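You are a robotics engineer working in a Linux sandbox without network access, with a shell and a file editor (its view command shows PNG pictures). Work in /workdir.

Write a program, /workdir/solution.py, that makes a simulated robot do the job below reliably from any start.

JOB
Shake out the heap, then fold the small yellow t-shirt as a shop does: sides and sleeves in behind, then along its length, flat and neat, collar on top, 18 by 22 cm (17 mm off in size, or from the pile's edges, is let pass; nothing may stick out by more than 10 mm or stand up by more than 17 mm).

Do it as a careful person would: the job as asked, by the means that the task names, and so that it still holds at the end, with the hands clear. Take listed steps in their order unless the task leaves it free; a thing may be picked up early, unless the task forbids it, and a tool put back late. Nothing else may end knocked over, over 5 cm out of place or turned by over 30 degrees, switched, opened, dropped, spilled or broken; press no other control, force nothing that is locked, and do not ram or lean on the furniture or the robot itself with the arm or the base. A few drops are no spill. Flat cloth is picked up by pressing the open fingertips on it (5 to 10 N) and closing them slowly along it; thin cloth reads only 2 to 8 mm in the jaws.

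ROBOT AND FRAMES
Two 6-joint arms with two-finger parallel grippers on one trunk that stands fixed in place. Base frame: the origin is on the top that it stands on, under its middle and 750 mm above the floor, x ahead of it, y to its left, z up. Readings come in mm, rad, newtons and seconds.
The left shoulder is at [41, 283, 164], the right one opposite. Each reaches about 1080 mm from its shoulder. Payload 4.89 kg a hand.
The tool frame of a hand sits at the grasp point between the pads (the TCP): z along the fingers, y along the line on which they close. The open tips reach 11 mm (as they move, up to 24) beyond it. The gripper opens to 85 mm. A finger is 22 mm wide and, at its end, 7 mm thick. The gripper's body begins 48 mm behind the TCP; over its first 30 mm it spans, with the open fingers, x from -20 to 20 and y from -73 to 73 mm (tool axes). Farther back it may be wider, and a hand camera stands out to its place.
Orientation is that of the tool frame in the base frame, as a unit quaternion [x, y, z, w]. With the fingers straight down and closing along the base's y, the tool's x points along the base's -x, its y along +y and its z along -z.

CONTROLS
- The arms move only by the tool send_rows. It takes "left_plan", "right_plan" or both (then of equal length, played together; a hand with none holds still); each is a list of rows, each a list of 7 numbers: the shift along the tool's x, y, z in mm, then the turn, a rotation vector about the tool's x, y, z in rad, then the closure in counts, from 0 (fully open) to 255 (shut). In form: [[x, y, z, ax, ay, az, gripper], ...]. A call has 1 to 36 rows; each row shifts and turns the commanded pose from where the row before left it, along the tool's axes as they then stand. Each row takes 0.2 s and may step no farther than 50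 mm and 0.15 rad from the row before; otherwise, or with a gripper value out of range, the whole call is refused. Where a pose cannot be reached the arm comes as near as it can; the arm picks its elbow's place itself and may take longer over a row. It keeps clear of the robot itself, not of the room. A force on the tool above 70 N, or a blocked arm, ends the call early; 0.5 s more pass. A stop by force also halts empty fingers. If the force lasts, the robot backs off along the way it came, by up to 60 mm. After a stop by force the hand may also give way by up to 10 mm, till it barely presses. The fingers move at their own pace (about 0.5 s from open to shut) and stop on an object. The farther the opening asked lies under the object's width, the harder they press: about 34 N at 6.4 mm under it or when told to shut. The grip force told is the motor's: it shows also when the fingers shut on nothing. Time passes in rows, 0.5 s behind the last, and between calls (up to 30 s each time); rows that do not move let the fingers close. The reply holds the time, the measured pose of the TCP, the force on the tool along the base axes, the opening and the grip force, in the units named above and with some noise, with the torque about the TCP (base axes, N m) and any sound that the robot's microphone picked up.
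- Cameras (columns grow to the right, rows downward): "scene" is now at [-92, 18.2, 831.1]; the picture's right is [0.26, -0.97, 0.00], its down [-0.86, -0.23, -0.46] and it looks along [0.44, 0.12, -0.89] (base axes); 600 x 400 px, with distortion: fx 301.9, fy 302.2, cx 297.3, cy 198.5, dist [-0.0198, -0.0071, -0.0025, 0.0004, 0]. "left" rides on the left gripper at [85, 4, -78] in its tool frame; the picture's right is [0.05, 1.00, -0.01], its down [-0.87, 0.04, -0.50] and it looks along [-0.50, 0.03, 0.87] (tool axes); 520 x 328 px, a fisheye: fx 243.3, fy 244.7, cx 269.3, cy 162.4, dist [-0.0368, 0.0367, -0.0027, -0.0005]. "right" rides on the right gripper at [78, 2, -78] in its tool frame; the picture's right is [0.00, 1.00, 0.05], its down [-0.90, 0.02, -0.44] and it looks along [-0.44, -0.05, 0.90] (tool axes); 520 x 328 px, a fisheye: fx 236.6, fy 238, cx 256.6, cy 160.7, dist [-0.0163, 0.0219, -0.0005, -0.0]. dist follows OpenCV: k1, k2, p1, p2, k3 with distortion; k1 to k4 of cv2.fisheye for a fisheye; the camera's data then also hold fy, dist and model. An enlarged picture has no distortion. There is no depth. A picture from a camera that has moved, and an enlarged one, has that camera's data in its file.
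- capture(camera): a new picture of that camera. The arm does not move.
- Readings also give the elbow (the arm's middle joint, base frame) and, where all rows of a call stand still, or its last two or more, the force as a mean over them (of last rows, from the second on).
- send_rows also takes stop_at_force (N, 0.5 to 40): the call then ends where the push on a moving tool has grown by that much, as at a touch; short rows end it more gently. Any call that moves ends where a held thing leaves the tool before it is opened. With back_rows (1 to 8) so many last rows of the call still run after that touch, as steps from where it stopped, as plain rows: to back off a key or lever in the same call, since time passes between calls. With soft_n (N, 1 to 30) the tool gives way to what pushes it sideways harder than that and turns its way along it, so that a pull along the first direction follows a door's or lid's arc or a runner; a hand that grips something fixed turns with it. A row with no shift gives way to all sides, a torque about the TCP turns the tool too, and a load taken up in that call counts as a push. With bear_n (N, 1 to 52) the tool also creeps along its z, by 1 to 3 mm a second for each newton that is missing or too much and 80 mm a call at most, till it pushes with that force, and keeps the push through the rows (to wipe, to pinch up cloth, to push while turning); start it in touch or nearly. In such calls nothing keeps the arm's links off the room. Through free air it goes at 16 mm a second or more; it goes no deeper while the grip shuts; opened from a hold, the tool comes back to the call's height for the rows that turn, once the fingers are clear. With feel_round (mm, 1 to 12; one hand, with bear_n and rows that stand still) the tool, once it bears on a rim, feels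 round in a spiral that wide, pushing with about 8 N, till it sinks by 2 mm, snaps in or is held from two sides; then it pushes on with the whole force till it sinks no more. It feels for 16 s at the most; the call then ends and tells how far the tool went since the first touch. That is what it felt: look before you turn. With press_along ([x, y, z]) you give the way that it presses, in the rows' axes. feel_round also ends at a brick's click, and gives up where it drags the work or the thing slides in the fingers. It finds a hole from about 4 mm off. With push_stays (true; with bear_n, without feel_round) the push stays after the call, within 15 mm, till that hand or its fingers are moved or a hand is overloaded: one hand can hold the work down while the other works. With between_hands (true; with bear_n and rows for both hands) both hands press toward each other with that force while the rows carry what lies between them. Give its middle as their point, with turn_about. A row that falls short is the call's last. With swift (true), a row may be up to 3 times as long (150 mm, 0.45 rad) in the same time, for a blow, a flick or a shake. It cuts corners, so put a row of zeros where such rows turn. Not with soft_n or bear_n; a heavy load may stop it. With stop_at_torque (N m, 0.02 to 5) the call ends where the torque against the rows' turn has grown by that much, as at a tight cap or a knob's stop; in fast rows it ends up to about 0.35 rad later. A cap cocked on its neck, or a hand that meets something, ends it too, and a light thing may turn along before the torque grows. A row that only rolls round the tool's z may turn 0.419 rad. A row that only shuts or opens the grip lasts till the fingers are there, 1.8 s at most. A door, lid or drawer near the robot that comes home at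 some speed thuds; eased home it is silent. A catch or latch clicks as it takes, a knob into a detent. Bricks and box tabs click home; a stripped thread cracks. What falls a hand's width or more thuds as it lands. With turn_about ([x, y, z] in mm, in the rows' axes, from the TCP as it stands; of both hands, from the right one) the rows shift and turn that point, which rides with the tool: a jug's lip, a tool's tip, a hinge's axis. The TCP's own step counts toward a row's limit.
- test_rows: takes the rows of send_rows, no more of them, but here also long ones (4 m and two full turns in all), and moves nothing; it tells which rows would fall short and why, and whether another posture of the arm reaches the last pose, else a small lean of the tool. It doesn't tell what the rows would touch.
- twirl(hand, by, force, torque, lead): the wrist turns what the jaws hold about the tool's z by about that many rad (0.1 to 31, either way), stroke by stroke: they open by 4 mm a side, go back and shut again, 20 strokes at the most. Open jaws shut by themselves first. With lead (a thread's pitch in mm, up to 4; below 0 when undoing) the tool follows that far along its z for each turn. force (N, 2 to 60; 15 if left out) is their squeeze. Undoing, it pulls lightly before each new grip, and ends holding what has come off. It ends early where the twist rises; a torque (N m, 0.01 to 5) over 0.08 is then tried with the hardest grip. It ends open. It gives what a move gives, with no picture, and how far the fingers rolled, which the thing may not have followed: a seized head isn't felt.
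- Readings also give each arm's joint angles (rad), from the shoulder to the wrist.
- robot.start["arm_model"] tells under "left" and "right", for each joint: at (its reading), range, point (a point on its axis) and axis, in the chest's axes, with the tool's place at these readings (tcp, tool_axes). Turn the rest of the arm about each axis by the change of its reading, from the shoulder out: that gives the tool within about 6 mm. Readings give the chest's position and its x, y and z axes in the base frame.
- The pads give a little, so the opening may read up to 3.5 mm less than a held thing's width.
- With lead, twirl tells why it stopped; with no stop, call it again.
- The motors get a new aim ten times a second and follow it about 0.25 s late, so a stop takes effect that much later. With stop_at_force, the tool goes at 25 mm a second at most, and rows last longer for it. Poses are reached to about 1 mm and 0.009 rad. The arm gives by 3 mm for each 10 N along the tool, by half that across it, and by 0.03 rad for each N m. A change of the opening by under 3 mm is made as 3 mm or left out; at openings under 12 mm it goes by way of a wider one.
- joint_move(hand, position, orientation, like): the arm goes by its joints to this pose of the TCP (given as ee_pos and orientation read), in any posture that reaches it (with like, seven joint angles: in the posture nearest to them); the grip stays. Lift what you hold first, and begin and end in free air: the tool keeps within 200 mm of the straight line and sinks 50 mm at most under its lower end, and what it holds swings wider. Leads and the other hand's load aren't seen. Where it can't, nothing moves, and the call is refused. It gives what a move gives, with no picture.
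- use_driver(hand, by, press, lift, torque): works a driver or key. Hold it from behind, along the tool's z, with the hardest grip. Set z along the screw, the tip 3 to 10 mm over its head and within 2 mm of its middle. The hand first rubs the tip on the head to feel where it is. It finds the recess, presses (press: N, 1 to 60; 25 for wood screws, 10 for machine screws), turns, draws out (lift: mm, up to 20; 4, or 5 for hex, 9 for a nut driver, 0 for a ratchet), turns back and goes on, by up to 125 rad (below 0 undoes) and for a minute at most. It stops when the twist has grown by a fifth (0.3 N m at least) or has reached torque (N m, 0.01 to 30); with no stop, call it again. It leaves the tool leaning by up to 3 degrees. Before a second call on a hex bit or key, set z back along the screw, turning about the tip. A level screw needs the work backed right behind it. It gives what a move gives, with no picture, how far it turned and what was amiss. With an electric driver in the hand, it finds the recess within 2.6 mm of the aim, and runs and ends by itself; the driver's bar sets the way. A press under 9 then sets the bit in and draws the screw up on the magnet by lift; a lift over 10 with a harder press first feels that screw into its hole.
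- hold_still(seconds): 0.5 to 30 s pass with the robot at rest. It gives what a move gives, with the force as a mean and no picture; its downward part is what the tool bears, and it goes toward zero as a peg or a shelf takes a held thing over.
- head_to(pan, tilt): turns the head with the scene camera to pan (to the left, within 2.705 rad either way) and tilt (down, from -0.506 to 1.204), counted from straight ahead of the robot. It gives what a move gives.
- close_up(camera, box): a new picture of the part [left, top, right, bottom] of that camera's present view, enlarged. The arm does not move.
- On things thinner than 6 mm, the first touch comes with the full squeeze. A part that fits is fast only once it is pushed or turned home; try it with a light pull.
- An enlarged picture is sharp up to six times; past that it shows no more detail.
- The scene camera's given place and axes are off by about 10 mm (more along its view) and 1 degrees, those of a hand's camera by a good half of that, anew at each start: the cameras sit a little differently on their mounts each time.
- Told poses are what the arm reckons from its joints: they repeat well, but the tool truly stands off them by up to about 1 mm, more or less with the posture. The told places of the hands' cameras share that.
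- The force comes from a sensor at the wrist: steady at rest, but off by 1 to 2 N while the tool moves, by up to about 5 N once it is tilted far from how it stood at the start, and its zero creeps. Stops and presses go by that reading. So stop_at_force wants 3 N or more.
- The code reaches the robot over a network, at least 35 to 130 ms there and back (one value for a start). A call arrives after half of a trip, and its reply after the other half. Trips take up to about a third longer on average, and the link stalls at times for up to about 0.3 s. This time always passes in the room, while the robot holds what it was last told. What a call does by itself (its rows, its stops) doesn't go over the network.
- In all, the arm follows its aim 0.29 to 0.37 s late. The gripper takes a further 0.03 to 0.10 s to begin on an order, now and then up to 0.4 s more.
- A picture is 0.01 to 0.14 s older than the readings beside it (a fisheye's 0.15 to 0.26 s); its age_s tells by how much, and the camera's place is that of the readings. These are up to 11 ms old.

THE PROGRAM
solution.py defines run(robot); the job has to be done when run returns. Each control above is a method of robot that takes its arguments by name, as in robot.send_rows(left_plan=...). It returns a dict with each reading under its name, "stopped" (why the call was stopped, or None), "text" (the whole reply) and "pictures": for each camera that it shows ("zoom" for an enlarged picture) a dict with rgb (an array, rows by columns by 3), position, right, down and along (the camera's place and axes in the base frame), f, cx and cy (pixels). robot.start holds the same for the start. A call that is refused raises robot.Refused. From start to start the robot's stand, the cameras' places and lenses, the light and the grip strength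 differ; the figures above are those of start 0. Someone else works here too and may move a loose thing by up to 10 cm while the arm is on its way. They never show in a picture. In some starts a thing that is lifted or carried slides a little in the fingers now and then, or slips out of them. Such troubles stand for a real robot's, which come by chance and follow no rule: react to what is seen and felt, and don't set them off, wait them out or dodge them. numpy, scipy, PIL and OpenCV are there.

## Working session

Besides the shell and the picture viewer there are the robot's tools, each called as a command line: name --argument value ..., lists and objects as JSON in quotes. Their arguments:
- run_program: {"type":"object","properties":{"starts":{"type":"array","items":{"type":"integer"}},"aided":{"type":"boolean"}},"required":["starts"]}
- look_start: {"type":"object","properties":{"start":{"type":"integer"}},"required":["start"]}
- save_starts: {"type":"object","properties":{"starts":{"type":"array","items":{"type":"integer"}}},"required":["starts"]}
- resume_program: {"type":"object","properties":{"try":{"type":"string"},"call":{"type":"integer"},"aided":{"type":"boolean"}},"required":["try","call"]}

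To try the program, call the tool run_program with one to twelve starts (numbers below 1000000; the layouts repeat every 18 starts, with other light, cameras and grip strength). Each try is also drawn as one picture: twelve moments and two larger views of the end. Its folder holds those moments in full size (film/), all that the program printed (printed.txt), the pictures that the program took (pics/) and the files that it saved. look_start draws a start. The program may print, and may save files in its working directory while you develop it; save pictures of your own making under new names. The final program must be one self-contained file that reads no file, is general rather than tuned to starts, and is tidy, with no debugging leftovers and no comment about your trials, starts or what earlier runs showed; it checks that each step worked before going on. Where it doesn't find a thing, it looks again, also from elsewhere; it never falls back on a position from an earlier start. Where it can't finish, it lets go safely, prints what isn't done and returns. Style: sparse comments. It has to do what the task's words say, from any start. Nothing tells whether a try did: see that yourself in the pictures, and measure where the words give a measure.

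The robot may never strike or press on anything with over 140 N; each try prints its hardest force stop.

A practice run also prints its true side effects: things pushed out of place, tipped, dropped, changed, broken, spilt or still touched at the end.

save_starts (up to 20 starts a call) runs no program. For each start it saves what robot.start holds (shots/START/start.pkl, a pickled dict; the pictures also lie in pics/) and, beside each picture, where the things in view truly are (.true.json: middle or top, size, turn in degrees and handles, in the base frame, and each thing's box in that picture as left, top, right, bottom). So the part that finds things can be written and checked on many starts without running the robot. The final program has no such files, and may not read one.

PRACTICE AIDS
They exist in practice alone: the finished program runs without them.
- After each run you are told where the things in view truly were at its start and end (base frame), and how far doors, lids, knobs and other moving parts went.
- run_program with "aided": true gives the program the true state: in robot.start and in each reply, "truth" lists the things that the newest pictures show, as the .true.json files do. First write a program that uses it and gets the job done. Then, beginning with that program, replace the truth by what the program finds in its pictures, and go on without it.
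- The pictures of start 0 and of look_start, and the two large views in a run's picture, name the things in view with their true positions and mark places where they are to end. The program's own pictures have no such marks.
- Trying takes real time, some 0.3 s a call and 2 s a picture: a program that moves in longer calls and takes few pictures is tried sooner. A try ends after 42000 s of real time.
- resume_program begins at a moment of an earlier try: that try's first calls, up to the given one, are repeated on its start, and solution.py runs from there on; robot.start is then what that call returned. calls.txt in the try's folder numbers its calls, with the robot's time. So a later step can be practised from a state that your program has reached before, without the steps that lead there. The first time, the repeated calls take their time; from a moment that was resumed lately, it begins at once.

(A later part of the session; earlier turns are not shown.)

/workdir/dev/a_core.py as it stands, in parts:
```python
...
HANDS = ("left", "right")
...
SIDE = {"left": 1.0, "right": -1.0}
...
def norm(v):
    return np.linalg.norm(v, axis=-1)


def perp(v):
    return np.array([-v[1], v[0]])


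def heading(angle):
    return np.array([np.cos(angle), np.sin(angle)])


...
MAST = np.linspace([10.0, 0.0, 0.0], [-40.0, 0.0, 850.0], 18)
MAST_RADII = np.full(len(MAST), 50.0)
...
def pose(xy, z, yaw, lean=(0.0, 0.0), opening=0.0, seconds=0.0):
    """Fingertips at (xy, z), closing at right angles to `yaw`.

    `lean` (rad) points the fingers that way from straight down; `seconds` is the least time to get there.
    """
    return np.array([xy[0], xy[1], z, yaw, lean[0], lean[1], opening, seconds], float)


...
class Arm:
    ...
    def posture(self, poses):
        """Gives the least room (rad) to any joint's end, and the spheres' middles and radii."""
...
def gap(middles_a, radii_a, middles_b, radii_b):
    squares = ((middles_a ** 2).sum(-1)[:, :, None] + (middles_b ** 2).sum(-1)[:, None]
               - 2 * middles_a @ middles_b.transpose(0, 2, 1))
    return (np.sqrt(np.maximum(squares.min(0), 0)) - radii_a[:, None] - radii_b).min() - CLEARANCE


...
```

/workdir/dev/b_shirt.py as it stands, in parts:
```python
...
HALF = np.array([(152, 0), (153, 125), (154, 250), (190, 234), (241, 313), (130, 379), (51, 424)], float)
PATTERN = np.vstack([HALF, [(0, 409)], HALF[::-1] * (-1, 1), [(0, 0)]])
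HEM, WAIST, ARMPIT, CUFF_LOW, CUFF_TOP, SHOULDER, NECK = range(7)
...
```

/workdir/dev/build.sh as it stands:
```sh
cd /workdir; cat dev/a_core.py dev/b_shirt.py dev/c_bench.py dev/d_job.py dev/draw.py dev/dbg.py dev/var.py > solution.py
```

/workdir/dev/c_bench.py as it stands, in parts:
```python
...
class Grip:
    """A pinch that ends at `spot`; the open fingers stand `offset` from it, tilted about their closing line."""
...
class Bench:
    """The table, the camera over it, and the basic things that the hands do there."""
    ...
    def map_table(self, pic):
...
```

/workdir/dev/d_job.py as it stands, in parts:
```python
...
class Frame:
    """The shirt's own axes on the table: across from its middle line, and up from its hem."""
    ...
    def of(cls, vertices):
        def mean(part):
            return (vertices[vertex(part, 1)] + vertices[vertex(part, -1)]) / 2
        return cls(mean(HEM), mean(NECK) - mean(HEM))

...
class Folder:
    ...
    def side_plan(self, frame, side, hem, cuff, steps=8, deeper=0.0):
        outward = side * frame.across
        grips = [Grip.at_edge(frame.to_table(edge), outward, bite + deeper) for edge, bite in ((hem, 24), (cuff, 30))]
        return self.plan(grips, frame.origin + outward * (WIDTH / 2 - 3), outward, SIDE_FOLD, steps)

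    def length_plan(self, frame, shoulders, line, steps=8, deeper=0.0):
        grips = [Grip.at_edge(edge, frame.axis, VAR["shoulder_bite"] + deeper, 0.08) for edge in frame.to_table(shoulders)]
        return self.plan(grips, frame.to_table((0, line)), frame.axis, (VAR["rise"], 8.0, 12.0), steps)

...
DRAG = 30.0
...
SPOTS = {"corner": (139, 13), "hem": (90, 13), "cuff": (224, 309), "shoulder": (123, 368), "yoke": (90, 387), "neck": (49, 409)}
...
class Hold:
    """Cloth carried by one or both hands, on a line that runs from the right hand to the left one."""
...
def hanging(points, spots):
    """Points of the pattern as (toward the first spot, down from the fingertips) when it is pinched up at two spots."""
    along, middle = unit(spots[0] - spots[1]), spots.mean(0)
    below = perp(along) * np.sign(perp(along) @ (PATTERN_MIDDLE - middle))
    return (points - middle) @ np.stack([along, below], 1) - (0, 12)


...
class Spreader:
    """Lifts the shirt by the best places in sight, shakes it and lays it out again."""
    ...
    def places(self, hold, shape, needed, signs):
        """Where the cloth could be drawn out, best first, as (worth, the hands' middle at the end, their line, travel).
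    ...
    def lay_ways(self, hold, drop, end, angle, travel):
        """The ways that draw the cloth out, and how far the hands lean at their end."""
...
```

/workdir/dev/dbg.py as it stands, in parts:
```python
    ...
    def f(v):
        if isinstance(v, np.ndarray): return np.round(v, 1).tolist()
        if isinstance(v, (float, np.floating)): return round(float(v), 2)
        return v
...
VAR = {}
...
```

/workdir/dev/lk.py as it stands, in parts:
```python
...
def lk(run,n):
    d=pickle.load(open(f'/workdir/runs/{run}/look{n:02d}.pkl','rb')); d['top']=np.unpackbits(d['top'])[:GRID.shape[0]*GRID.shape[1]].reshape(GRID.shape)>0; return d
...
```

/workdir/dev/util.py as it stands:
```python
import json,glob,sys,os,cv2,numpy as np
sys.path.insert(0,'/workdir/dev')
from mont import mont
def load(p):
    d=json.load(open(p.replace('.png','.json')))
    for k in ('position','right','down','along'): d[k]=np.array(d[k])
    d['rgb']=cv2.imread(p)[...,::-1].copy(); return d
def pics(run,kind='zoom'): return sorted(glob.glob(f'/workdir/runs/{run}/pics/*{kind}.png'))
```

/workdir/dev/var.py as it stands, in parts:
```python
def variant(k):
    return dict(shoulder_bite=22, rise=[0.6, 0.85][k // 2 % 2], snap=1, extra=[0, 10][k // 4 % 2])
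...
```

```bash
cd /workdir && sed -n 420,470p dev/d_job.py; cat dev/dbg.py dev/draw.py dev/var.py dev/t2.py dev/rel.py dev/fake.py dev/sm.py dev/ed.py dev/lk.py dev/t4.py dev/hang.py; ls runs | tail -30
```

```text
        best = (-45.0, None)
        for worth, end, angle, travel in self.places(hold, lying, lying, {sign: 0}):
            if worth <= best[0] + 3:
                break
            ways, lean = self.lay_ways(hold, lying[:, 1].max(), end, angle, travel)
            if ways and worth - 15 * (LEANS[0] - lean) > best[0]:
                frame = Frame.of(end + pattern @ np.array([heading(angle), -travel]))
                ease = self.folder.ease(frame, -np.sign(travel @ frame.across))
                worth -= 15 * (LEANS[0] - lean) + np.interp(ease, (0, 1, 2.8), (100, 40, 0))
                if worth > best[0]:
                    best = (worth, ways)
                    VAR["planned"] = (worth, end, angle, travel, lean, frame.origin, frame.axis); VAR["ease"] = ease  #D
        log("last lay", sign, *(VAR["planned"] if best[1] else ["none"]))  #D
        return best[1]


def run(robot):
    bench = Bench(robot)
    begin(robot, bench)  #D
    bench.survey()
    folder = Folder(bench)
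    spreader = Spreader(bench, folder)
    folds = 0
    for _ in range(10):
        try:
            sight = bench.look((3, 4, 5, 10)[folds])
            fit = best_fit(sight, [None] + sight.creases()) if sight.cover > 0.48 else None
            log("look", folds, sight.cover, fit and fit.misfit)  #D
            if folder.tries >= len(DEEPER):
                folds = 0
            if folds == 3 and folder.neat(sight):
                return
            if folds == 2 and (frame := folder.strip(sight)):
                folder.fold_length(sight, frame)
                folds = 3
            elif folds == 1 and (found := folder.half_folded(fit)):
                folder.fold_side(sight, *found)
                folds = 2
            else:
                folds = folder.tries = 0
                folds = int(spreader.step(sight, fit))
        except Setback as trouble:
            log("SETBACK", trouble, bench.rig.reading["text"][-200:].replace("\n", "|"))  #D
            bench.put_down()
    show(bench.look(), None, [], "gave up")  #D

import time, pickle, traceback
_T0 = time.time()
_RIG = []
def log(*a):
    def f(v):
        if isinstance(v, np.ndarray): return np.round(v, 1).tolist()
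        if isinstance(v, (float, np.floating)): return round(float(v), 2)
        return v
    with open("log.txt", "a") as o:
        print("[%5.1f|%4d]" % (_RIG[0].reading["clock"] if _RIG else 0, time.time() - _T0), *map(f, a), file=o)
def status(tag):
    r = _RIG[0].reading
    log(tag, *["%s %s F%s w%s" % (h[0], r[h + "_ee_pos"], r[h + "_ft_force"], r[h + "_width"]) for h in HANDS], (r["stopped"] or "")[:40])
_N = [0, 0]
VAR = {}
def begin(robot, bench):
    _RIG.append(bench.rig)
    k = int(round(robot.start["pictures"]["scene"]["f"] * 10)) if "scene" in robot.start["pictures"] else 0
    VAR.update(variant(k)); log("variant", VAR)
def note_truth(reply):
    for t in reply.get("truth", [])[:1]:
        if t["lies_open"] > 0.25 or t["top_z"] > 200:
            log("truth", *[str(np.array(t[k]).astype(int).tolist()).replace(" ", "") for k in ("own_corners", "neck")], t["lies_open"], "top", t["top_z"], t["centre"], {k: v for k, v in t.items() if k not in ("own_corners", "neck", "lies_open", "top_z", "centre", "name", "corners")} or "")
def keep(bench, pic):
    _N[1] += 1
    pickle.dump(dict(pic=pic, z=bench.z, tone=bench.tone, top=np.packbits(bench.top), corr=bench.correction), open("look%02d.pkl" % _N[1], "wb"))
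def show(sight, fit, marks, text, lines=()):
    _N[0] += 1; log("ACT", _N[0], text, *marks)
    cv2.imwrite("v%02d.jpg" % _N[0], draw(sight, fit, marks, text, lines))
def snap(bench):
    if VAR.get("snap"):
        for h in HANDS: bench.robot.capture(camera=h)
def relief_pictures(bench, middle):
    rig, best = bench.rig, None
    for h in HANDS:
        bearing = rig.arm[h].bearing(middle)
        for a in np.radians(np.arange(-180, 180, 15)):
            d = heading(bearing + a)
            ps = [pose(middle + 110 * d + s * perp(d), bench.z + 310, bearing + a, -0.26 * d, 85) for s in (-70, 0, 70)]
            tcp, turn = tool_frames(np.array(ps[1:2])); eye = tcp[0] + turn.apply([82, 0, -78])[0]
            ps = [moved(p, middle - eye[:2]) for p in ps]
            if rig.room(bench.with_idle({h: ps}), bench.rest) > 10:
                s = -abs(bearing + a - bench.rest[h][YAW]) - norm(ps[1][:2] - bench.rest[h][:2]) / 300
                if not best or s > best[0]: best = (s, h, ps)
    if not best: return log("no relief")
    _, h, ps = best; pics = []
    for p in ps:
        rig.go(bench.with_idle({h: [p]}), TRAVEL)
        if not pics: wide = bench.robot.capture(camera=h)["pictures"][h]; first = p
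        uv = project(wide, [at(middle - (p - first)[:2] + 160 * heading(a), bench.z + 10) for a in np.arange(0, 6.3, 0.2)])
        lo, hi = np.maximum(uv.min(0), 0), np.minimum(uv.max(0), wide["rgb"].shape[1::-1])
        pics.append(bench.robot.close_up(camera=h, box=[int(v) for v in (*lo, *hi)])["pictures"]["zoom"])
    _N.append(0); pickle.dump(dict(pics=pics, z=bench.z, middle=middle, tone=bench.tone), open("relief%02d.pkl" % (len(_N) - 2), "wb"))
    bench.park()
def pat_test(bench, frame, top):
    rig = bench.rig
    spots = frame.to_table([(-58, top - 14), (0, top - 14), (58, top - 14), (50, top - 70), (-50, top - 70)])
    def way(h, held):
        return [pose(s, bench.z + up, held[h].yaw, opening=22, seconds=0.3) for s in spots for up in (55, 8, 8, 55)]
    _, held, ways = bench.share_out([Grip(spots[0], angle_of(frame.axis))], way)
    if not held: return
    rig.go(bench.with_idle({h: [moved(w[0], up=60)] for h, w in ways.items()}), TRAVEL)
    rig.go({h: w[:3] for h, w in ways.items()}); status("pat")
    rig.go({h: w[3:] for h, w in ways.items()})
    sight = bench.look(10); show(sight, None, [], "patted"); relief_pictures(bench, sight.middle)
def side_views(bench, middle):
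    rig = bench.rig
    for h in HANDS:
        best = None
        for a in np.radians(np.arange(0, 360, 15)):
            d = heading(a); bearing = rig.arm[h].bearing(middle)
            p = pose(middle - 130 * d, bench.z + 140, bearing + wrap(a - bearing), 0.45 * d, 85)
            if rig.room(bench.with_idle({h: [moved(p, up=80), p]}), bench.rest) > 10:
                s = d @ (0.2, -SIDE[h])
                if not best or s > best[0]: best = (s, p)
        if best:
            rig.go(bench.with_idle({h: [moved(best[1], up=80), best[1]]}), TRAVEL)
            bench.robot.capture(camera=h); bench.park()

def draw(sight, fit=None, marks=(), text="", lines=()):
    g = sight.grid; K = 2
    im = cv2.resize(sight.rgb[..., ::-1], None, fx=K, fy=K, interpolation=cv2.INTER_CUBIC)
    px = lambda p: np.round((g.pixel(p) + 0.5) * K - 0.5).astype(np.int32)
    for p in px(sight.ring[::2]): cv2.circle(im, tuple(p.tolist()), 1, (255, 0, 0), -1)
    if fit is not None:
        pts, _, over = fit.edge()
        for p, m, o in zip(px(pts), fit.matched, over): cv2.circle(im, tuple(p.tolist()), 2, (0, 120, 0) if m else (255, 0, 255) if o else (0, 0, 255), -1)
        for part, name in ((HEM, "H"), (CUFF_TOP, "C"), (NECK, "N")):
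            for s in (1, -1): cv2.putText(im, name, tuple(px(fit.point(PATTERN[vertex(part, s)])).tolist()), 0, .7, (0, 0, 0), 2)
        text = "mis %.0f %s" % (fit.misfit, text)
    if sight.print is not None: cv2.circle(im, tuple(px(sight.print).tolist()), 14, (255, 255, 0), 2)
    for m in marks: cv2.drawMarker(im, tuple(px(m).tolist()), (0, 0, 200), cv2.MARKER_TILTED_CROSS, 18, 3)
    for l in lines: cv2.polylines(im, [px(np.array(l))], True, (255, 255, 255), 1)
    c = px((sight.ring.min(0) + sight.ring.max(0)) / 2); R = int(290 * K / g.cell)
    im = cv2.copyMakeBorder(im, R, R, R, R, cv2.BORDER_CONSTANT)[c[1]:c[1] + 2 * R, c[0]:c[0] + 2 * R].copy()
    t = "cov %.2f %s" % (sight.cover, text)
    cv2.putText(im, t, (4, im.shape[0] - 10), 0, .7, (0, 0, 0), 4); cv2.putText(im, t, (4, im.shape[0] - 10), 0, .7, (255, 255, 255), 2)
    return im
def variant(k):
    return dict(shoulder_bite=22, rise=[0.6, 0.85][k // 2 % 2], snap=1, extra=[0, 10][k // 4 % 2])
_run = run
def run(robot):
    try: _run(robot)
    except Exception: log(traceback.format_exc()); status("fail")
exec(open('/workdir/dev/lk.py').read())
import os; os.chdir('/tmp')
class R: pass
ims=[]; VAR.update(variant(0))
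for n in map(int,sys.argv[1:]):
    r=R(); r.start=pickle.load(open(f'/workdir/shots/{n}/start.pkl','rb')); b=Bench(r); b.z=-5
    pic=r.start['pictures']['scene']; b.map_table(pic); f=Folder(b); s=Spreader(b,f)
    for last in (1,0):
     for sign in (-1,1):
      for flip in (1,-1):
        spots=np.array([SPOTS['hem' if last else 'corner'],SPOTS['yoke']],float)[::flip]; span=norm(spots[0]-spots[1])
        held={h:Grip((300,SIDE[h]*span/2),-SIDE[h]*np.pi/2) for h in HANDS}
        hold=Hold(held,None); b.rig.pose={h:pose(g.spot,380,g.yaw) for h,g in held.items()}
        im=b.grid.view(pic,b.z)[...,::-1].copy(); t=time.time()
        w=s.plan_last_lay(hold,spots,sign) if last else s.plan_lay(hold,spots,sign)
        if w:
            worth,end,angle,travel,lean,o,ax=VAR['planned']
            px=lambda p:b.grid.pixel(p).astype(np.int32)
            P=hanging(PATTERN,spots); P[:,1]=np.abs(P[:,1])
            cv2.polylines(im,[px(end+P@np.array([heading(angle),-travel]))],True,(0,0,255),3)
            for h in w: cv2.polylines(im,[px(np.array(w[h]))],False,(255,0,0),2)
            txt='%d s%d w%.0f l%.1f e%.1f %.0fs'%(n,sign,worth,lean,VAR.get('ease',0)*last,time.time()-t)
        else: txt='%d none %.0fs'%(n,time.time()-t)
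        cv2.putText(im,txt,(5,40),0,1.3,(255,255,255),3); ims.append(im)
mont(ims,'/workdir/m1.png',8,240,196)
exec(open('/workdir/dev/lk.py').read())
def relief0(pics, z, middle):
    grid = Grid(0.6, (middle[0]-165, middle[0]+165), (middle[1]-165, middle[1]+165))
    level = z + 20
    views = [grid.view(p, level) for p in pics]
    def texture(rgb):
        g = np.log(rgb.astype(np.float32).sum(2) + 30)
        g = cv2.GaussianBlur(g, (0,0), 0.8) - cv2.GaussianBlur(g, (0,0), 8)
        g = g / np.sqrt(cv2.GaussianBlur(g*g, (0,0), 10) + 1e-5)
        return np.clip(128 + 45*g, 0, 255).astype(np.uint8)
    t = [texture(v) for v in views]
    dis = cv2.DISOpticalFlow_create(2); dis.setFinestScale(0); dis.setPatchSize(16); dis.setPatchStride(4)
    out = []
    eye = pics[1]['position']
    for k in (0, 2):
        flow = dis.calc(t[1], t[k], None)
        d = -flow[..., ::-1] * grid.cell
        base = (eye - pics[k]['position'])[:2]
        s = d @ base / (base @ base)
        out.append((20 + (eye[2]-level) * s / (1 + s), d @ perp(unit(base))))
    return grid, views, t, out
if __name__=='__main__':
    ims=[]
    for a in sys.argv[1:]:
        r,n=a.split(':'); d=pickle.load(open(f'/workdir/runs/{r}/relief{int(n):02d}.pkl','rb'))
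        grid,views,t,out=relief0(d['pics'],d['z'],d['middle'])
        col=lambda h,lo,hi:cv2.applyColorMap(np.clip((h-lo)/(hi-lo)*255,0,255).astype(np.uint8),cv2.COLORMAP_TURBO)
        ims+=[views[1][...,::-1].copy(),cv2.cvtColor(t[1],8),col(out[0][0],-5,45),col(out[1][0],-5,45),col(out[0][1],-3,3)]
    mont(ims,'/workdir/m1.png',5,384,384)
"""Kinematic stand-in: replays pictures, checks row limits and catches plain bugs."""
import sys,pickle,time,os; sys.path.insert(0,'/workdir/dev')
from util import *
from scipy.spatial.transform import Rotation as Rot
from kin import Arm as KArm
class Fake:
    class Refused(Exception): pass
    def __init__(s,n,shots):
        s.start=pickle.load(open(f'/workdir/shots/{n}/start.pkl','rb')); s.r=dict(s.start); s.shots=shots; s.i=0; s.held=False
        s.k={h:KArm(s.start['arm_model'][h],np.array([0,0,164.])) for h in('left','right')}; s.q={h:s.k[h].at for h in s.k}
    def head_to(s,**k): return s.r
    def hold_still(s,**k): return s.r
    def test_rows(s,**k): return {'text':'every row is in reach'}
    def capture(s,camera): return {'pictures':{camera:s.shots[min(s.i,len(s.shots)-1)]}}
    def close_up(s,camera,box): return {'pictures':{'zoom':s.shots[min(s.i,len(s.shots)-1)]}}
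    def send_rows(s,**k):
        r=s.r=dict(s.r); r['stopped']=None
        for h in s.k:
            if h+'_plan' not in k: continue
            p=np.array(r[h+'_ee_pos']); R=Rot.from_quat(r[h+'_orientation']); rows=np.array(k[h+'_plan']); m=3 if k.get('swift') else 1
            assert len(rows)<=36 and np.linalg.norm(rows[:,:3],axis=1).max()<=50*m and np.linalg.norm(rows[:,3:6],axis=1).max()<=.15*m,rows
            for row in rows:
                p=p+R.apply(row[:3]); R=R*Rot.from_rotvec(row[3:6])
                q=s.k[h].ik(p,R.as_matrix(),s.q[h])
                if q is None: print('IK FAIL',h,p)
                else: s.q[h]=q
                if 'stop_at_force' in k and p[2]<21: r['stopped']='force'; break
            r[h+'_ee_pos']=np.round(p,1).tolist(); r[h+'_orientation']=R.as_quat().tolist(); r[h+'_width']=max(4,round(85-rows[-1,6]/3))
            r[h+'_joint angles']=np.insert(s.q[h],2,0).tolist()
            if 'bear_n' in k: s.held=True
        if s.held and min(r['left_width'],r['right_width'])>20: s.held=False; s.i+=1
        r['clock']+=len(rows)*.2+.7
        return r
if __name__=='__main__':
    os.makedirs('/tmp/f',exist_ok=True); os.chdir('/tmp/f'); os.system('rm -f /tmp/f/*')
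    G={}; exec(open('/workdir/solution.py').read(),G)
    n=int(sys.argv[1]); sh=[load(pics(f'006_start{n}','scene')[1]),load(pics(f'006_start{n}')[5]),load(pics(f'006_start{n}')[-1])]
    base=sh[0]; sh=sh[:1]
    def shot(P,mark=None):
        f=dict(base); f['rgb']=f['rgb'].copy()
        put=lambda P,c:cv2.fillPoly(f['rgb'],[np.round(16*G['project'](f,np.c_[G['turned'](P-[0,215],0.3)+[380,-20],0*P[:,0]])).astype(np.int32)],c,shift=4)
        f['rgb'][cv2.dilate((G['yellowness'](f['rgb'])>0.22).astype(np.uint8),np.ones((5,5)))>0]=f['rgb'][240,300]
        put(P,(230,200,60))
        if mark is not None: put(np.array([(-25,-25),(25,-25),(0,30)])+mark,(60,80,150))
        sh.append(f)
    P=G['PATTERN']; shot(P); shot(P,(0,250)); shot(np.maximum(P,(-90,0))); shot(np.clip(P,(-90,0),(90,500))); shot(np.clip(P,(-90,0),(90,216)),(0,170))
    G['run'](Fake(n,sh)); print(open('log.txt').read())
import sys,glob,re
sys.path.insert(0,'/workdir/dev')
from mont import mont
import cv2,numpy as np
run=sys.argv[1]; W=int(sys.argv[2]) if len(sys.argv)>2 else 175
only=sys.argv[3:] 
rows=[]
for d in sorted(glob.glob(f'/workdir/runs/{run}_start*'),key=lambda d:int(d.split('start')[-1])):
    n=d.split('start')[-1]
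    if only and n not in only: continue
    out=[]
    for l in open(d+'/log.txt'):
        t=l[l.find(']')+2:].strip()
        if t.startswith('variant'): out.append(re.sub("[{}' ]|variant|'snap': 1,","",t))
        elif t.startswith('ACT'): out.append('\n   '*0+'|'+re.sub(r"[(' )]",'',t[4:].split('[')[0]))
        elif t.startswith('pinched'): out.append('w'+'/'.join(re.findall(r' w([\d.]+)',t)))
        elif t.startswith('SETBACK'): out.append('!'+t[8:45])
        elif t.startswith('astray') and float(t.split()[1])>100: out.append(t)
        elif t.startswith('front'): out.append('F'+t.split()[1])
        elif t.startswith('last lay'): out.append('L'+','.join(t.split()[2:4]))
        elif 'Error' in l: out.append(l.strip())
    print(n,' '.join(out),l[:13])
    ims=[cv2.imread(f) for f in sorted(glob.glob(d+'/v*.jpg'))]
    for i,im in enumerate(ims): cv2.putText(im,f'{n}:{i+1}',(8,45),0,1.5,(255,255,255),3)
    rows.append(ims[1:])
if W:
    cols=1920//W; flat=[]
    for r in rows: flat+=r+[r[0]*0]*(-len(r)%cols)
    mont(flat,'/workdir/m1.png',cols,W,W)
A,B,C,D=['/workdir/dev/%s.py'%n for n in ('a_core','b_shirt','c_bench','d_job')]
def sub(f,a,b,n=1):
    s=open(f).read(); assert a in s,(f,a); open(f,'w').write(s.replace(a,b,n))
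def between(f,a,b,new):
    s=open(f).read(); i=s.index(a); j=s.index(b,i+1) if b else len(s); open(f,'w').write(s[:i]+new+s[j:])
import sys,pickle,glob; sys.path.insert(0,'/workdir/dev')
from util import *
exec(open('/workdir/solution.py').read())
GRID=Grid(2.0,(-120.0,860.0),(-600.0,600.0))
def lk(run,n):
    d=pickle.load(open(f'/workdir/runs/{run}/look{n:02d}.pkl','rb')); d['top']=np.unpackbits(d['top'])[:GRID.shape[0]*GRID.shape[1]].reshape(GRID.shape)>0; return d
def upright(d,origin,axis,xs=(-280,280),ys=(-40,480),k=1.5,dz=3,grid=True):
    axis=unit(axis); ac=-perp(axis)
    X,Y=np.meshgrid(np.arange(xs[0],xs[1],1/k),np.arange(ys[1],ys[0],-1/k))
    P=origin+X[...,None]*ac+Y[...,None]*axis
    uv=project(d['pic'],np.dstack([P,0*X+d['z']+dz])).astype(np.float32)
    im=cv2.remap(np.ascontiguousarray(d['pic']['rgb'][...,::-1]),uv[...,0],uv[...,1],cv2.INTER_CUBIC)
    if grid:
      for x in range(-250,251,50):
        for y in range(0,451,50): cv2.drawMarker(im,(int((x-xs[0])*k),int((ys[1]-y)*k)),(255,0,0) if x%100 or y%100 else (0,0,255),cv2.MARKER_CROSS,7,1)
    return im
def see(run,n,dz=3):
    d=lk(run,n); rgb=GRID.view(d['pic'],d['z']+dz); return d,Sight(GRID,rgb,find_cloth(rgb,d['tone'],d['top']))
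def upx(p,xs=(-280,280),ys=(-40,480),k=1.5): p=np.asarray(p,float); return np.round(np.stack([(p[...,0]-xs[0])*k,(ys[1]-p[...,1])*k],-1)).astype(np.int32)
exec(open('/workdir/dev/lk.py').read())
import os; os.chdir('/tmp')
class R: pass
ims=[]; VAR.update(variant(0))
for n in range(18):
    r=R(); r.start=pickle.load(open(f'/workdir/shots/{n}/start.pkl','rb')); b=Bench(r); b.z=-5
    pic=r.start['pictures']['scene']; b.map_table(pic)
    im=b.grid.view(pic,b.z)[...,::-1].copy()
    mids=b.grid.xy[::5,::5][b.free[::5,::5]>100]; mids=mids[norm(mids-(300,0))<260]
    best=(-1e9,); res=[]
    for a in np.radians(np.arange(0,360,10)):
        P=turned(spaced(PATTERN,30)-PATTERN_MIDDLE,a)
        c=b.grid.sample(b.free,mids[:,None]+P).min(1); i=c.argmax(); res.append(int(c[i]))
        if c[i]>best[0]: best=(c[i],mids[i],a)
    px=lambda p:b.grid.pixel(p).astype(np.int32)
    cv2.polylines(im,[px(turned(PATTERN-PATTERN_MIDDLE,best[2])+best[1])],True,(0,0,255),2)
    im[np.abs(b.free)<3]=(255,0,0)
    cv2.putText(im,'%d: %.0f'%(n,best[0]),(5,40),0,1.5,(255,255,255),3); ims.append(im)
    print(n,res[::3])
mont(ims,'/workdir/m1.png',6,320,262)
import glob,json,re,sys
sys.path.insert(0,'/workdir/dev')
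from mont import mont
import cv2
out=[]
for a in sys.argv[1:]:
    r,acts=a.split(':'); r='/workdir/runs/'+r
    z=[f for f in sorted(glob.glob(r+'/pics/*_zoom.png'))[4:] if not glob.glob(r+'/pics/%03d_scene.png'%(int(f.split('/')[-1][:3])-1))]
    hang={}; i=0
    for l in open(r+'/log.txt'):
        t=l[l.find(']')+2:].split()
        if t[:1]==['ACT']: act=int(t[1])
        if t[:1]==['front']: hang[act]=z[i]; i+=1
    for k in map(int,acts.split(',')):
        out+=[r+'/v%02d.jpg'%k,hang.get(k,r+'/v%02d.jpg'%k),r+'/v%02d.jpg'%(k+1)]
mont(out,'/workdir/m1.png',6,320,320)
007_start2
008_start2
009_start0
009_start14
009_start3
009_start5
009_start8
009_start9
010_start0
010_start11
010_start3
010_start6
010_start8
010_start9
011_start0
011_start11
011_start3
011_start6
011_start8
011_start9
012_start0
012_start1
012_start11
012_start14
012_start2
012_start3
012_start4
012_start6
012_start8
012_start9
```

```bash
cd /workdir && sh dev/build.sh && python dev/t4.py
```

```text
0 [27, 61, 16, 27, 25, 30, 64, 22, 47, 34, 38, 45]
1 [28, 24, 35, 18, 31, 44, 47, 42, 40, 26, 39, 56]
2 [66, 72, 79, 62, 83, 81, 75, 81, 81, 72, 82, 87]
3 [27, 49, 11, 27, 15, 27, 54, 21, 44, 26, 34, 37]
4 [56, 65, 39, 30, 58, 35, 53, 60, 56, 46, 54, 63]
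5 [-1, -4, -24, -15, -23, -2, -15, -6, -5, -22, 3, -15]
6 [84, 76, 64, 55, 72, 60, 65, 95, 74, 63, 77, 76]
7 [8, 3, -20, -6, -13, 9, -2, 0, 2, -14, 11, -5]
8 [40, 39, 58, 43, 50, 50, 58, 51, 37, 52, 50, 70]
9 [80, 44, 45, 53, 39, 76, 49, 67, 59, 56, 66, 44]
10 [18, 11, 22, 3, 10, 34, 28, 32, 21, 15, 27, 36]
11 [34, 47, 48, 42, 65, 58, 77, 54, 62, 46, 59, 91]
12 [9, 6, 16, -1, 7, 28, 19, 25, 18, 6, 23, 32]
13 [13, 8, 16, -3, 7, 28, 17, 25, 17, 4, 23, 30]
14 [34, 54, 51, 45, 63, 60, 76, 53, 68, 44, 60, 89]
15 [12, 9, 20, 1, 12, 31, 26, 28, 21, 11, 24, 40]
16 [10, 5, 15, -3, 2, 25, 16, 24, 16, 4, 19, 30]
17 [-3, -7, 2, -16, -8, 11, 3, 6, 3, -6, 8, 10]
```

View /workdir/m1.png

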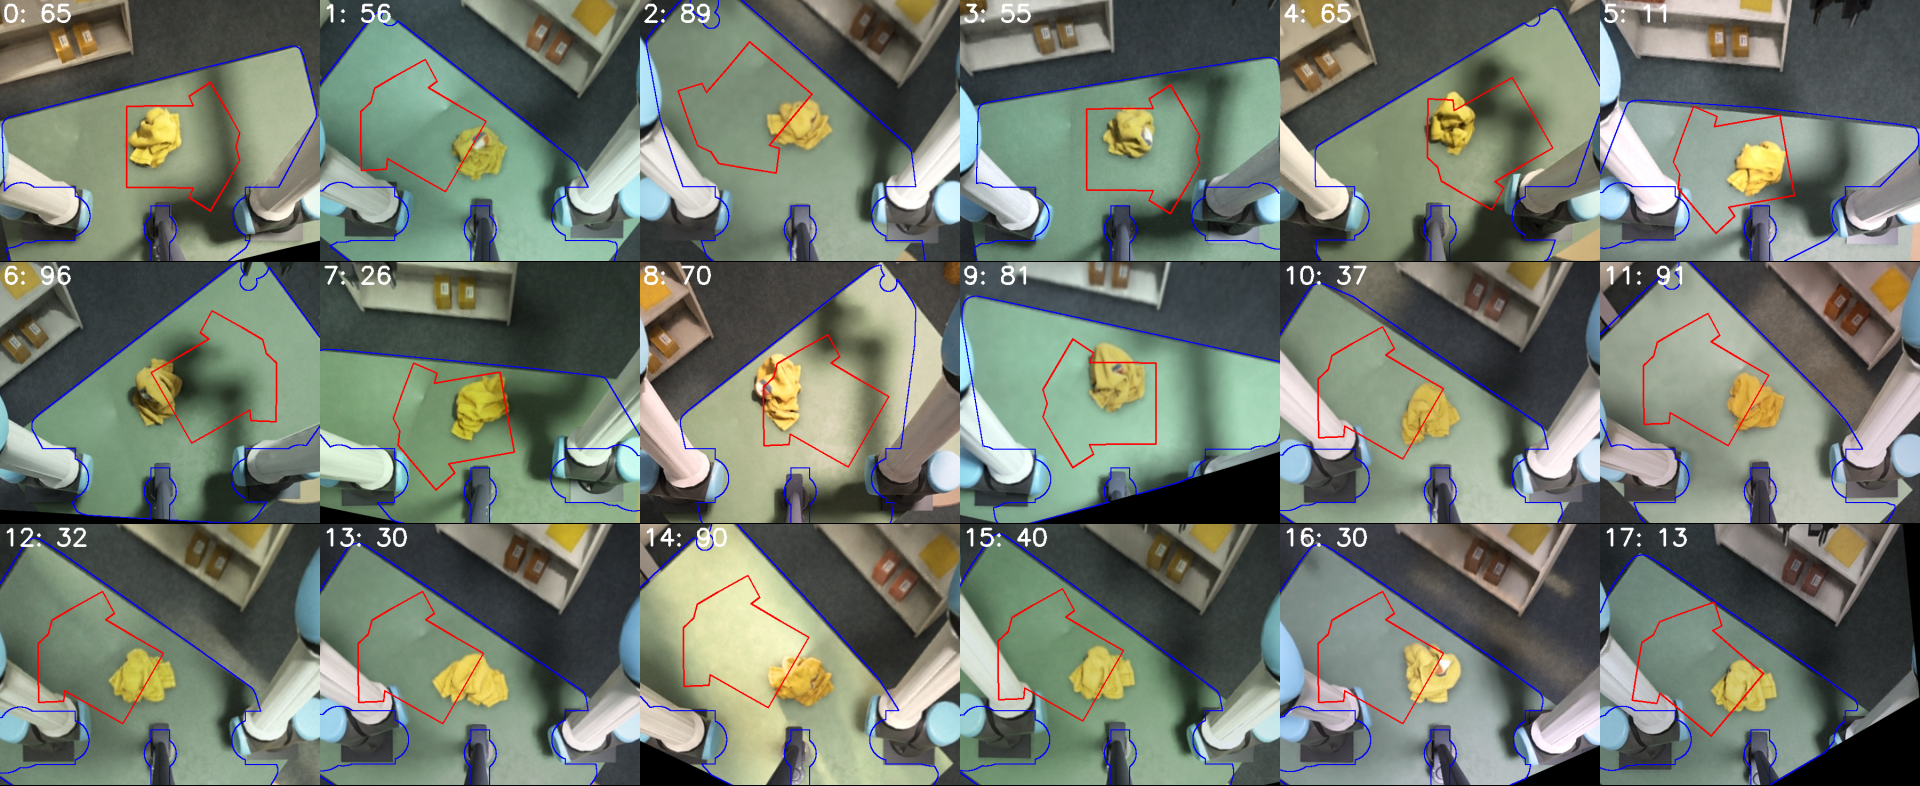

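```bash
cd /workdir && cat > dev/t6.py <<'EOF'
exec(open('/workdir/dev/lk.py').read())
import os; os.chdir('/tmp')
class R: pass
VAR.update(variant(0))
for n in map(int,sys.argv[1:]):
    r=R(); r.start=pickle.load(open(f'/workdir/shots/{n}/start.pkl','rb')); b=Bench(r); b.z=-5
    pic=r.start['pictures']['scene']; b.map_table(pic); f=Folder(b); s=Spreader(b,f)
    for sign in (-1,1):
      for flip in (1,-1):
        spots=np.array([SPOTS['hem'],SPOTS['yoke']],float)[::flip]; span=norm(spots[0]-spots[1])
        held={h:Grip((300,SIDE[h]*span/2),-SIDE[h]*np.pi/2) for h in HANDS}
        hold=Hold(held,None); b.rig.pose={h:pose(g.spot,380,g.yaw) for h,g in held.items()}
        pattern = hanging(PATTERN, spots)
        lying = np.column_stack([pattern[:, 0], np.maximum(pattern[:, 1], -10)])
        P=s.places(hold, lying, lying, {sign: 0})
        out=[]
        for worth,end,angle,travel in P[:120:6]:
            ways,lean=s.lay_ways(hold, lying[:, 1].max(), end, angle, travel)
            frame = Frame.of(end + pattern @ np.array([heading(angle), -travel])); side=-np.sign(travel @ frame.across)
            e1=f.side_plan(frame, side, (HALF[HEM] + (0, 16)) * (side, 1), HALF[CUFF_TOP] * (side, 1), 2)[0]
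            e2=f.length_plan(frame, [(68, 412), (-68, 412)], 208, 2)[0]
            out.append('w%.0f(%.0f,%.0f,%.0f)l%s s%.1f L%.1f'%(worth,*end,np.degrees(angle),lean,e1,e2))
        print(n,sign,flip,'; '.join(out[:12]))
EOF
python dev/t6.py 5 12 17
```

```text
5 -1 1 w7(425,49,90)lNone s2.3 L0.9; w3(413,-126,82)lNone s2.7 L0.0; w1(418,144,98)lNone s1.5 L0.0; w-2(418,112,98)lNone s2.3 L0.0; w-3(418,80,98)lNone s2.5 L0.0; w-5(425,-47,90)lNone s2.8 L0.0; w-9(400,-110,74)lNone s2.6 L0.0; w-10(400,-126,74)lNone s2.8 L0.0; w-11(409,81,90)lNone s0.0 L0.7; w-13(368,-191,66)lNone s2.8 L0.0; w-14(409,-47,90)lNone s2.8 L0.0; w-15(434,128,98)lNone s2.2 L0.0
5 -1 -1 w6(418,-112,82)lNone s2.3 L0.0; w2(425,63,90)lNone s2.8 L0.0; w-0(434,16,82)lNone s2.8 L0.0; w-4(409,-94,74)l0.4 s2.6 L0.0; w-6(425,-33,90)lNone s2.6 L0.9; w-9(413,126,98)lNone s2.7 L0.0; w-11(383,-154,66)lNone s1.7 L0.0; w-12(397,126,98)lNone s2.6 L0.0; w-14(434,-160,82)lNone s0.0 L0.0; w-14(413,62,98)lNone s2.8 L0.0; w-16(450,48,82)lNone s2.7 L0.0; w-17(450,-16,82)lNone s2.9 L0.3
5 1 1 w26(137,-22,66)lNone s2.0 L0.0; w17(143,-2,74)lNone s2.0 L0.0; w15(153,10,66)lNone s2.0 L0.0; w14(153,42,66)lNone s2.0 L0.0; w12(169,266,66)lNone s1.1 L0.0; w11(127,49,90)lNone s1.9 L0.0; w9(134,-27,58)lNone s2.0 L0.0; w8(111,65,90)lNone s1.6 L0.0; w7(111,-47,90)lNone s1.9 L0.0; w6(134,-32,82)lNone s2.1 L0.0; w5(150,5,58)lNone s2.0 L0.0; w5(107,50,98)lNone s1.6 L0.0
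5 1 -1 w29(134,32,98)lNone s2.1 L0.0; w23(134,-32,98)lNone s2.0 L0.0; w23(127,63,90)lNone s2.2 L0.0; w21(127,-49,90)lNone s1.9 L0.0; w17(143,-30,106)lNone s2.0 L0.0; w14(137,6,114)lNone s2.0 L0.0; w12(123,-34,82)lNone s1.7 L0.0; w10(121,22,114)lNone s2.0 L0.0; w8(111,-65,90)lNone s1.6 L0.0; w6(134,27,122)lNone s2.0 L0.0; w5(159,2,106)lNone s2.0 L0.0; w4(121,6,114)lNone s2.0 L0.0
12 -1 1 w28(442,50,50)lNone s0.0 L2.5; w25(526,145,58)lNone s0.0 L0.0; w23(542,193,58)lNone s0.0 L0.0; w21(528,177,66)lNone s1.5 L0.0; w20(560,225,66)lNone s0.0 L0.0; w19(506,130,50)lNone s0.0 L0.0; w17(541,274,82)lNone s2.6 L0.0; w14(406,378,170)lNone s0.1 L0.0; w13(403,3,42)lNone s0.0 L1.9; w12(512,178,74)lNone s2.8 L0.0; w10(406,364,162)lNone s0.0 L0.0; w8(390,346,170)lNone s0.8 L0.0
12 -1 -1 w26(437,35,50)lNone s2.2 L2.0; w22(514,139,58)lNone s2.8 L0.0; w21(469,83,50)lNone s2.7 L2.4; w19(482,75,58)lNone s2.5 L2.2; w13(438,44,42)lNone s2.6 L2.2; w12(375,7,34)lNone s1.6 L2.0; w10(511,150,66)lNone s2.1 L0.0; w8(517,115,50)lNone s2.9 L0.0; w7(451,349,138)lNone s2.3 L0.0; w6(375,-9,34)lNone s1.3 L2.0; w4(400,174,106)lNone s2.5 L0.0; w3(427,299,146)lNone s2.5 L0.0
12 1 1 w30(152,33,114)lNone s1.5 L0.0; w28(198,224,82)lNone s1.6 L0.0; w27(223,241,90)lNone s1.6 L0.0; w27(258,228,42)lNone s2.0 L1.4; w26(154,17,122)lNone s1.4 L0.0; w26(207,257,90)lNone s1.6 L0.0; w26(246,261,58)lNone s2.0 L2.0; w26(136,50,106)lNone s1.5 L0.0; w26(214,261,58)lNone s1.9 L1.4; w26(198,272,82)lNone s1.8 L0.0; w26(273,249,34)lNone s2.0 L2.4; w25(257,249,34)lNone s2.0 L2.4
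12 1 -1 w29(155,94,82)lNone s1.9 L0.0; w28(187,142,82)lNone s1.6 L0.0; w27(216,174,74)lNone s1.6 L1.2; w26(232,191,66)lNone s1.6 L1.5; w25(216,206,74)lNone s0.7 L0.0; w25(216,223,66)lNone s1.1 L0.0; w24(207,223,90)lNone s0.0 L0.0; w24(202,239,58)lNone s1.6 L1.7; w24(207,239,90)lNone s0.0 L0.0; w24(238,254,50)lNone s1.9 L2.0; w23(250,255,58)lNone s1.9 L0.0; w23(221,267,34)lNone s1.1 L1.7
17 -1 1 w16(510,161,58)lNone s0.0 L0.0; w11(478,113,58)lNone s0.0 L1.9; w10(410,34,50)lNone s0.0 L1.9; w6(544,274,74)lNone s0.0 L0.0; w4(528,225,66)lNone s0.0 L0.0; w3(528,242,74)lNone s1.9 L0.0; w1(387,19,42)lNone s0.0 L1.3; w-1(528,274,74)lNone s0.0 L0.0; w-3(403,35,42)lNone s0.0 L2.2; w-4(426,18,50)lNone s2.2 L2.2; w-5(402,160,98)lNone s0.0 L0.0; w-6(390,364,162)lNone s0.0 L0.0
17 -1 -1 w12(421,35,50)lNone s1.7 L2.0; w8(437,51,50)lNone s2.2 L2.0; w6(466,107,58)lNone s2.1 L0.0; w3(390,12,42)lNone s0.0 L2.0; w-0(482,139,58)lNone s2.5 L0.0; w-3(479,134,66)lNone s0.0 L0.0; w-4(390,-4,42)lNone s0.0 L2.0; w-7(389,3,50)lNone s0.0 L1.7; w-8(375,39,34)lNone s1.6 L2.0; w-8(343,23,34)lNone s0.4 L0.9; w-10(479,150,66)lNone s0.0 L0.0; w-10(343,4,26)lNone s2.2 L1.3
17 1 1 w26(198,272,82)lNone s1.8 L0.0; w25(207,286,74)lNone s1.9 L0.0; w25(201,266,66)lNone s2.0 L1.1; w25(227,285,50)lNone s0.9 L1.7; w24(201,298,66)lNone s0.0 L0.0; w24(210,276,42)lNone s0.0 L1.4; w24(233,314,66)lNone s1.0 L0.0; w24(207,318,74)lNone s1.2 L0.0; w24(257,297,34)lNone s1.3 L2.2; w23(241,297,34)lNone s0.0 L2.2; w23(239,337,90)lNone s1.8 L0.0; w23(246,341,58)lNone s0.0 L0.0
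17 1 -1 w26(200,190,74)lNone s0.8 L0.0; w25(203,222,82)lNone s0.0 L0.0; w24(219,238,82)lNone s0.0 L0.0; w23(200,255,66)lNone s0.7 L0.0; w23(203,254,82)lNone s0.0 L0.0; w23(218,271,58)lNone s1.6 L0.0; w23(200,271,66)lNone s0.8 L0.0; w22(205,283,34)lNone s0.0 L1.3; w22(202,287,58)lNone s1.6 L0.0; w22(206,302,50)lNone s1.4 L1.4; w20(170,255,58)lNone s0.6 L1.1; w19(187,222,82)lNone s0.0 L0.0
```

```bash
cd /workdir && cat > dev/t7.py <<'EOF'
exec(open('/workdir/dev/lk.py').read())
import os; os.chdir('/tmp')
class R: pass
VAR.update(variant(0))
def setup(n):
    r=R(); r.start=pickle.load(open(f'/workdir/shots/{n}/start.pkl','rb')); b=Bench(r); b.z=-5
    pic=r.start['pictures']['scene']; b.map_table(pic); f=Folder(b); s=Spreader(b,f); return b,f,s,pic
def terms(rig,ways):
    for i in range(len(ways['left'])):
        o=[];S=[]
        for h in HANDS:
            jr,m,rad=rig.arm[h].posture(ways[h][i][None]); n=10
            o.append('%s %s j%.0f mast%.0f self%.0f'%(h[0],ways[h][i][:3].astype(int),300*(jr-.05),gap(m,rad,MAST[None],MAST_RADII),gap(m[:,-n:],rad[-n:],m[:,:11],rad[:11]))); S+=[m,rad]
        print(*o,'pair%.0f'%gap(*S))
if __name__=='__main__':
    b,f,s,_=setup(5); print(b.rig.arm['left'].range,b.rig.arm['right'].range)
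    span=374
    for tw in (-1,1):
      held={h:Grip((300,SIDE[h]*span/2),tw*SIDE[h]*np.pi/2) for h in HANDS}
      hold=Hold(held,None); drop=319
      for end,angle,sign in (((425,49),90,-1),((437,35),50,-1),((246,261),58,1)):
        angle=np.radians(angle); travel=sign*perp(heading(angle)); end=np.array(end,float); print(tw,end,angle,sign)
        path = [(drop + DRAG, drop + 30, 0), (0.5 * drop + 12, 0.5 * drop, 0.3), (0, 11, 1)]
        terms(b.rig,hold.ways([(end - before * travel, b.z + up, angle, -share * 0.1 * travel) for before, up, share in path]))
EOF
python dev/t7.py
```

```text
[[-2.96706  2.96706]
 [-1.65806  1.95477]
 [ 0.35     2.8    ]
 [-3.05433  3.05433]] [[-2.96706  2.96706]
 [-1.65806  1.95477]
 [ 0.35     2.8    ]
 [-3.05433  3.05433]]
-1 [425.  49.] 1.5707963267948966 -1
l [ 76 236 344] j-48 mast146 self139 r [  75 -137  344] j74 mast57 self216 pair267
l [253 236 154] j63 mast149 self105 r [ 253 -138  154] j139 mast155 self186 pair267
l [425 236   6] j133 mast148 self255 r [ 425 -138    6] j165 mast152 self303 pair267
-1 [437.  35.] 0.8726646259971648 -1
l [289 402 344] j12 mast43 self177 r [ 49 116 344] j165 mast-63 self331 pair-1
l [425 288 154] j165 mast145 self244 r [185   1 154] j165 mast58 self245 pair171
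l [557 178   6] j165 mast149 self343 r [ 316 -108    6] j109 mast146 self200 pair231
-1 [246. 261.] 1.0122909661567112 1
l [641 234 344] j165 mast149 self378 r [442 -82 344] j165 mast160 self327 pair230
l [490 328 154] j165 mast147 self289 r [292  11 154] j165 mast118 self291 pair203
l [345 419   6] j0 mast113 self112 r [146 102   6] j164 mast-22 self325 pair56
1 [425.  49.] 1.5707963267948966 -1
l [ 76 236 344] j-48 mast87 self139 r [  75 -137  344] j74 mast15 self222 pair139
l [253 236 154] j63 mast149 self105 r [ 253 -138  154] j139 mast155 self188 pair139
l [425 236   6] j133 mast148 self255 r [ 425 -138    6] j165 mast152 self303 pair139
1 [437.  35.] 0.8726646259971648 -1
l [289 402 344] j12 mast43 self177 r [ 49 116 344] j-181 mast-63 self378 pair-1
l [425 288 154] j165 mast145 self231 r [185   1 154] j-66 mast58 self314 pair139
l [557 178   6] j165 mast149 self343 r [ 316 -108    6] j78 mast146 self252 pair139
1 [246. 261.] 1.0122909661567112 1
l [641 234 344] j165 mast149 self378 r [442 -82 344] j125 mast160 self377 pair139
l [490 328 154] j165 mast147 self277 r [292  11 154] j18 mast118 self344 pair139
l [345 419   6] j0 mast113 self63 r [146 102   6] j-98 mast-22 self325 pair28
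```

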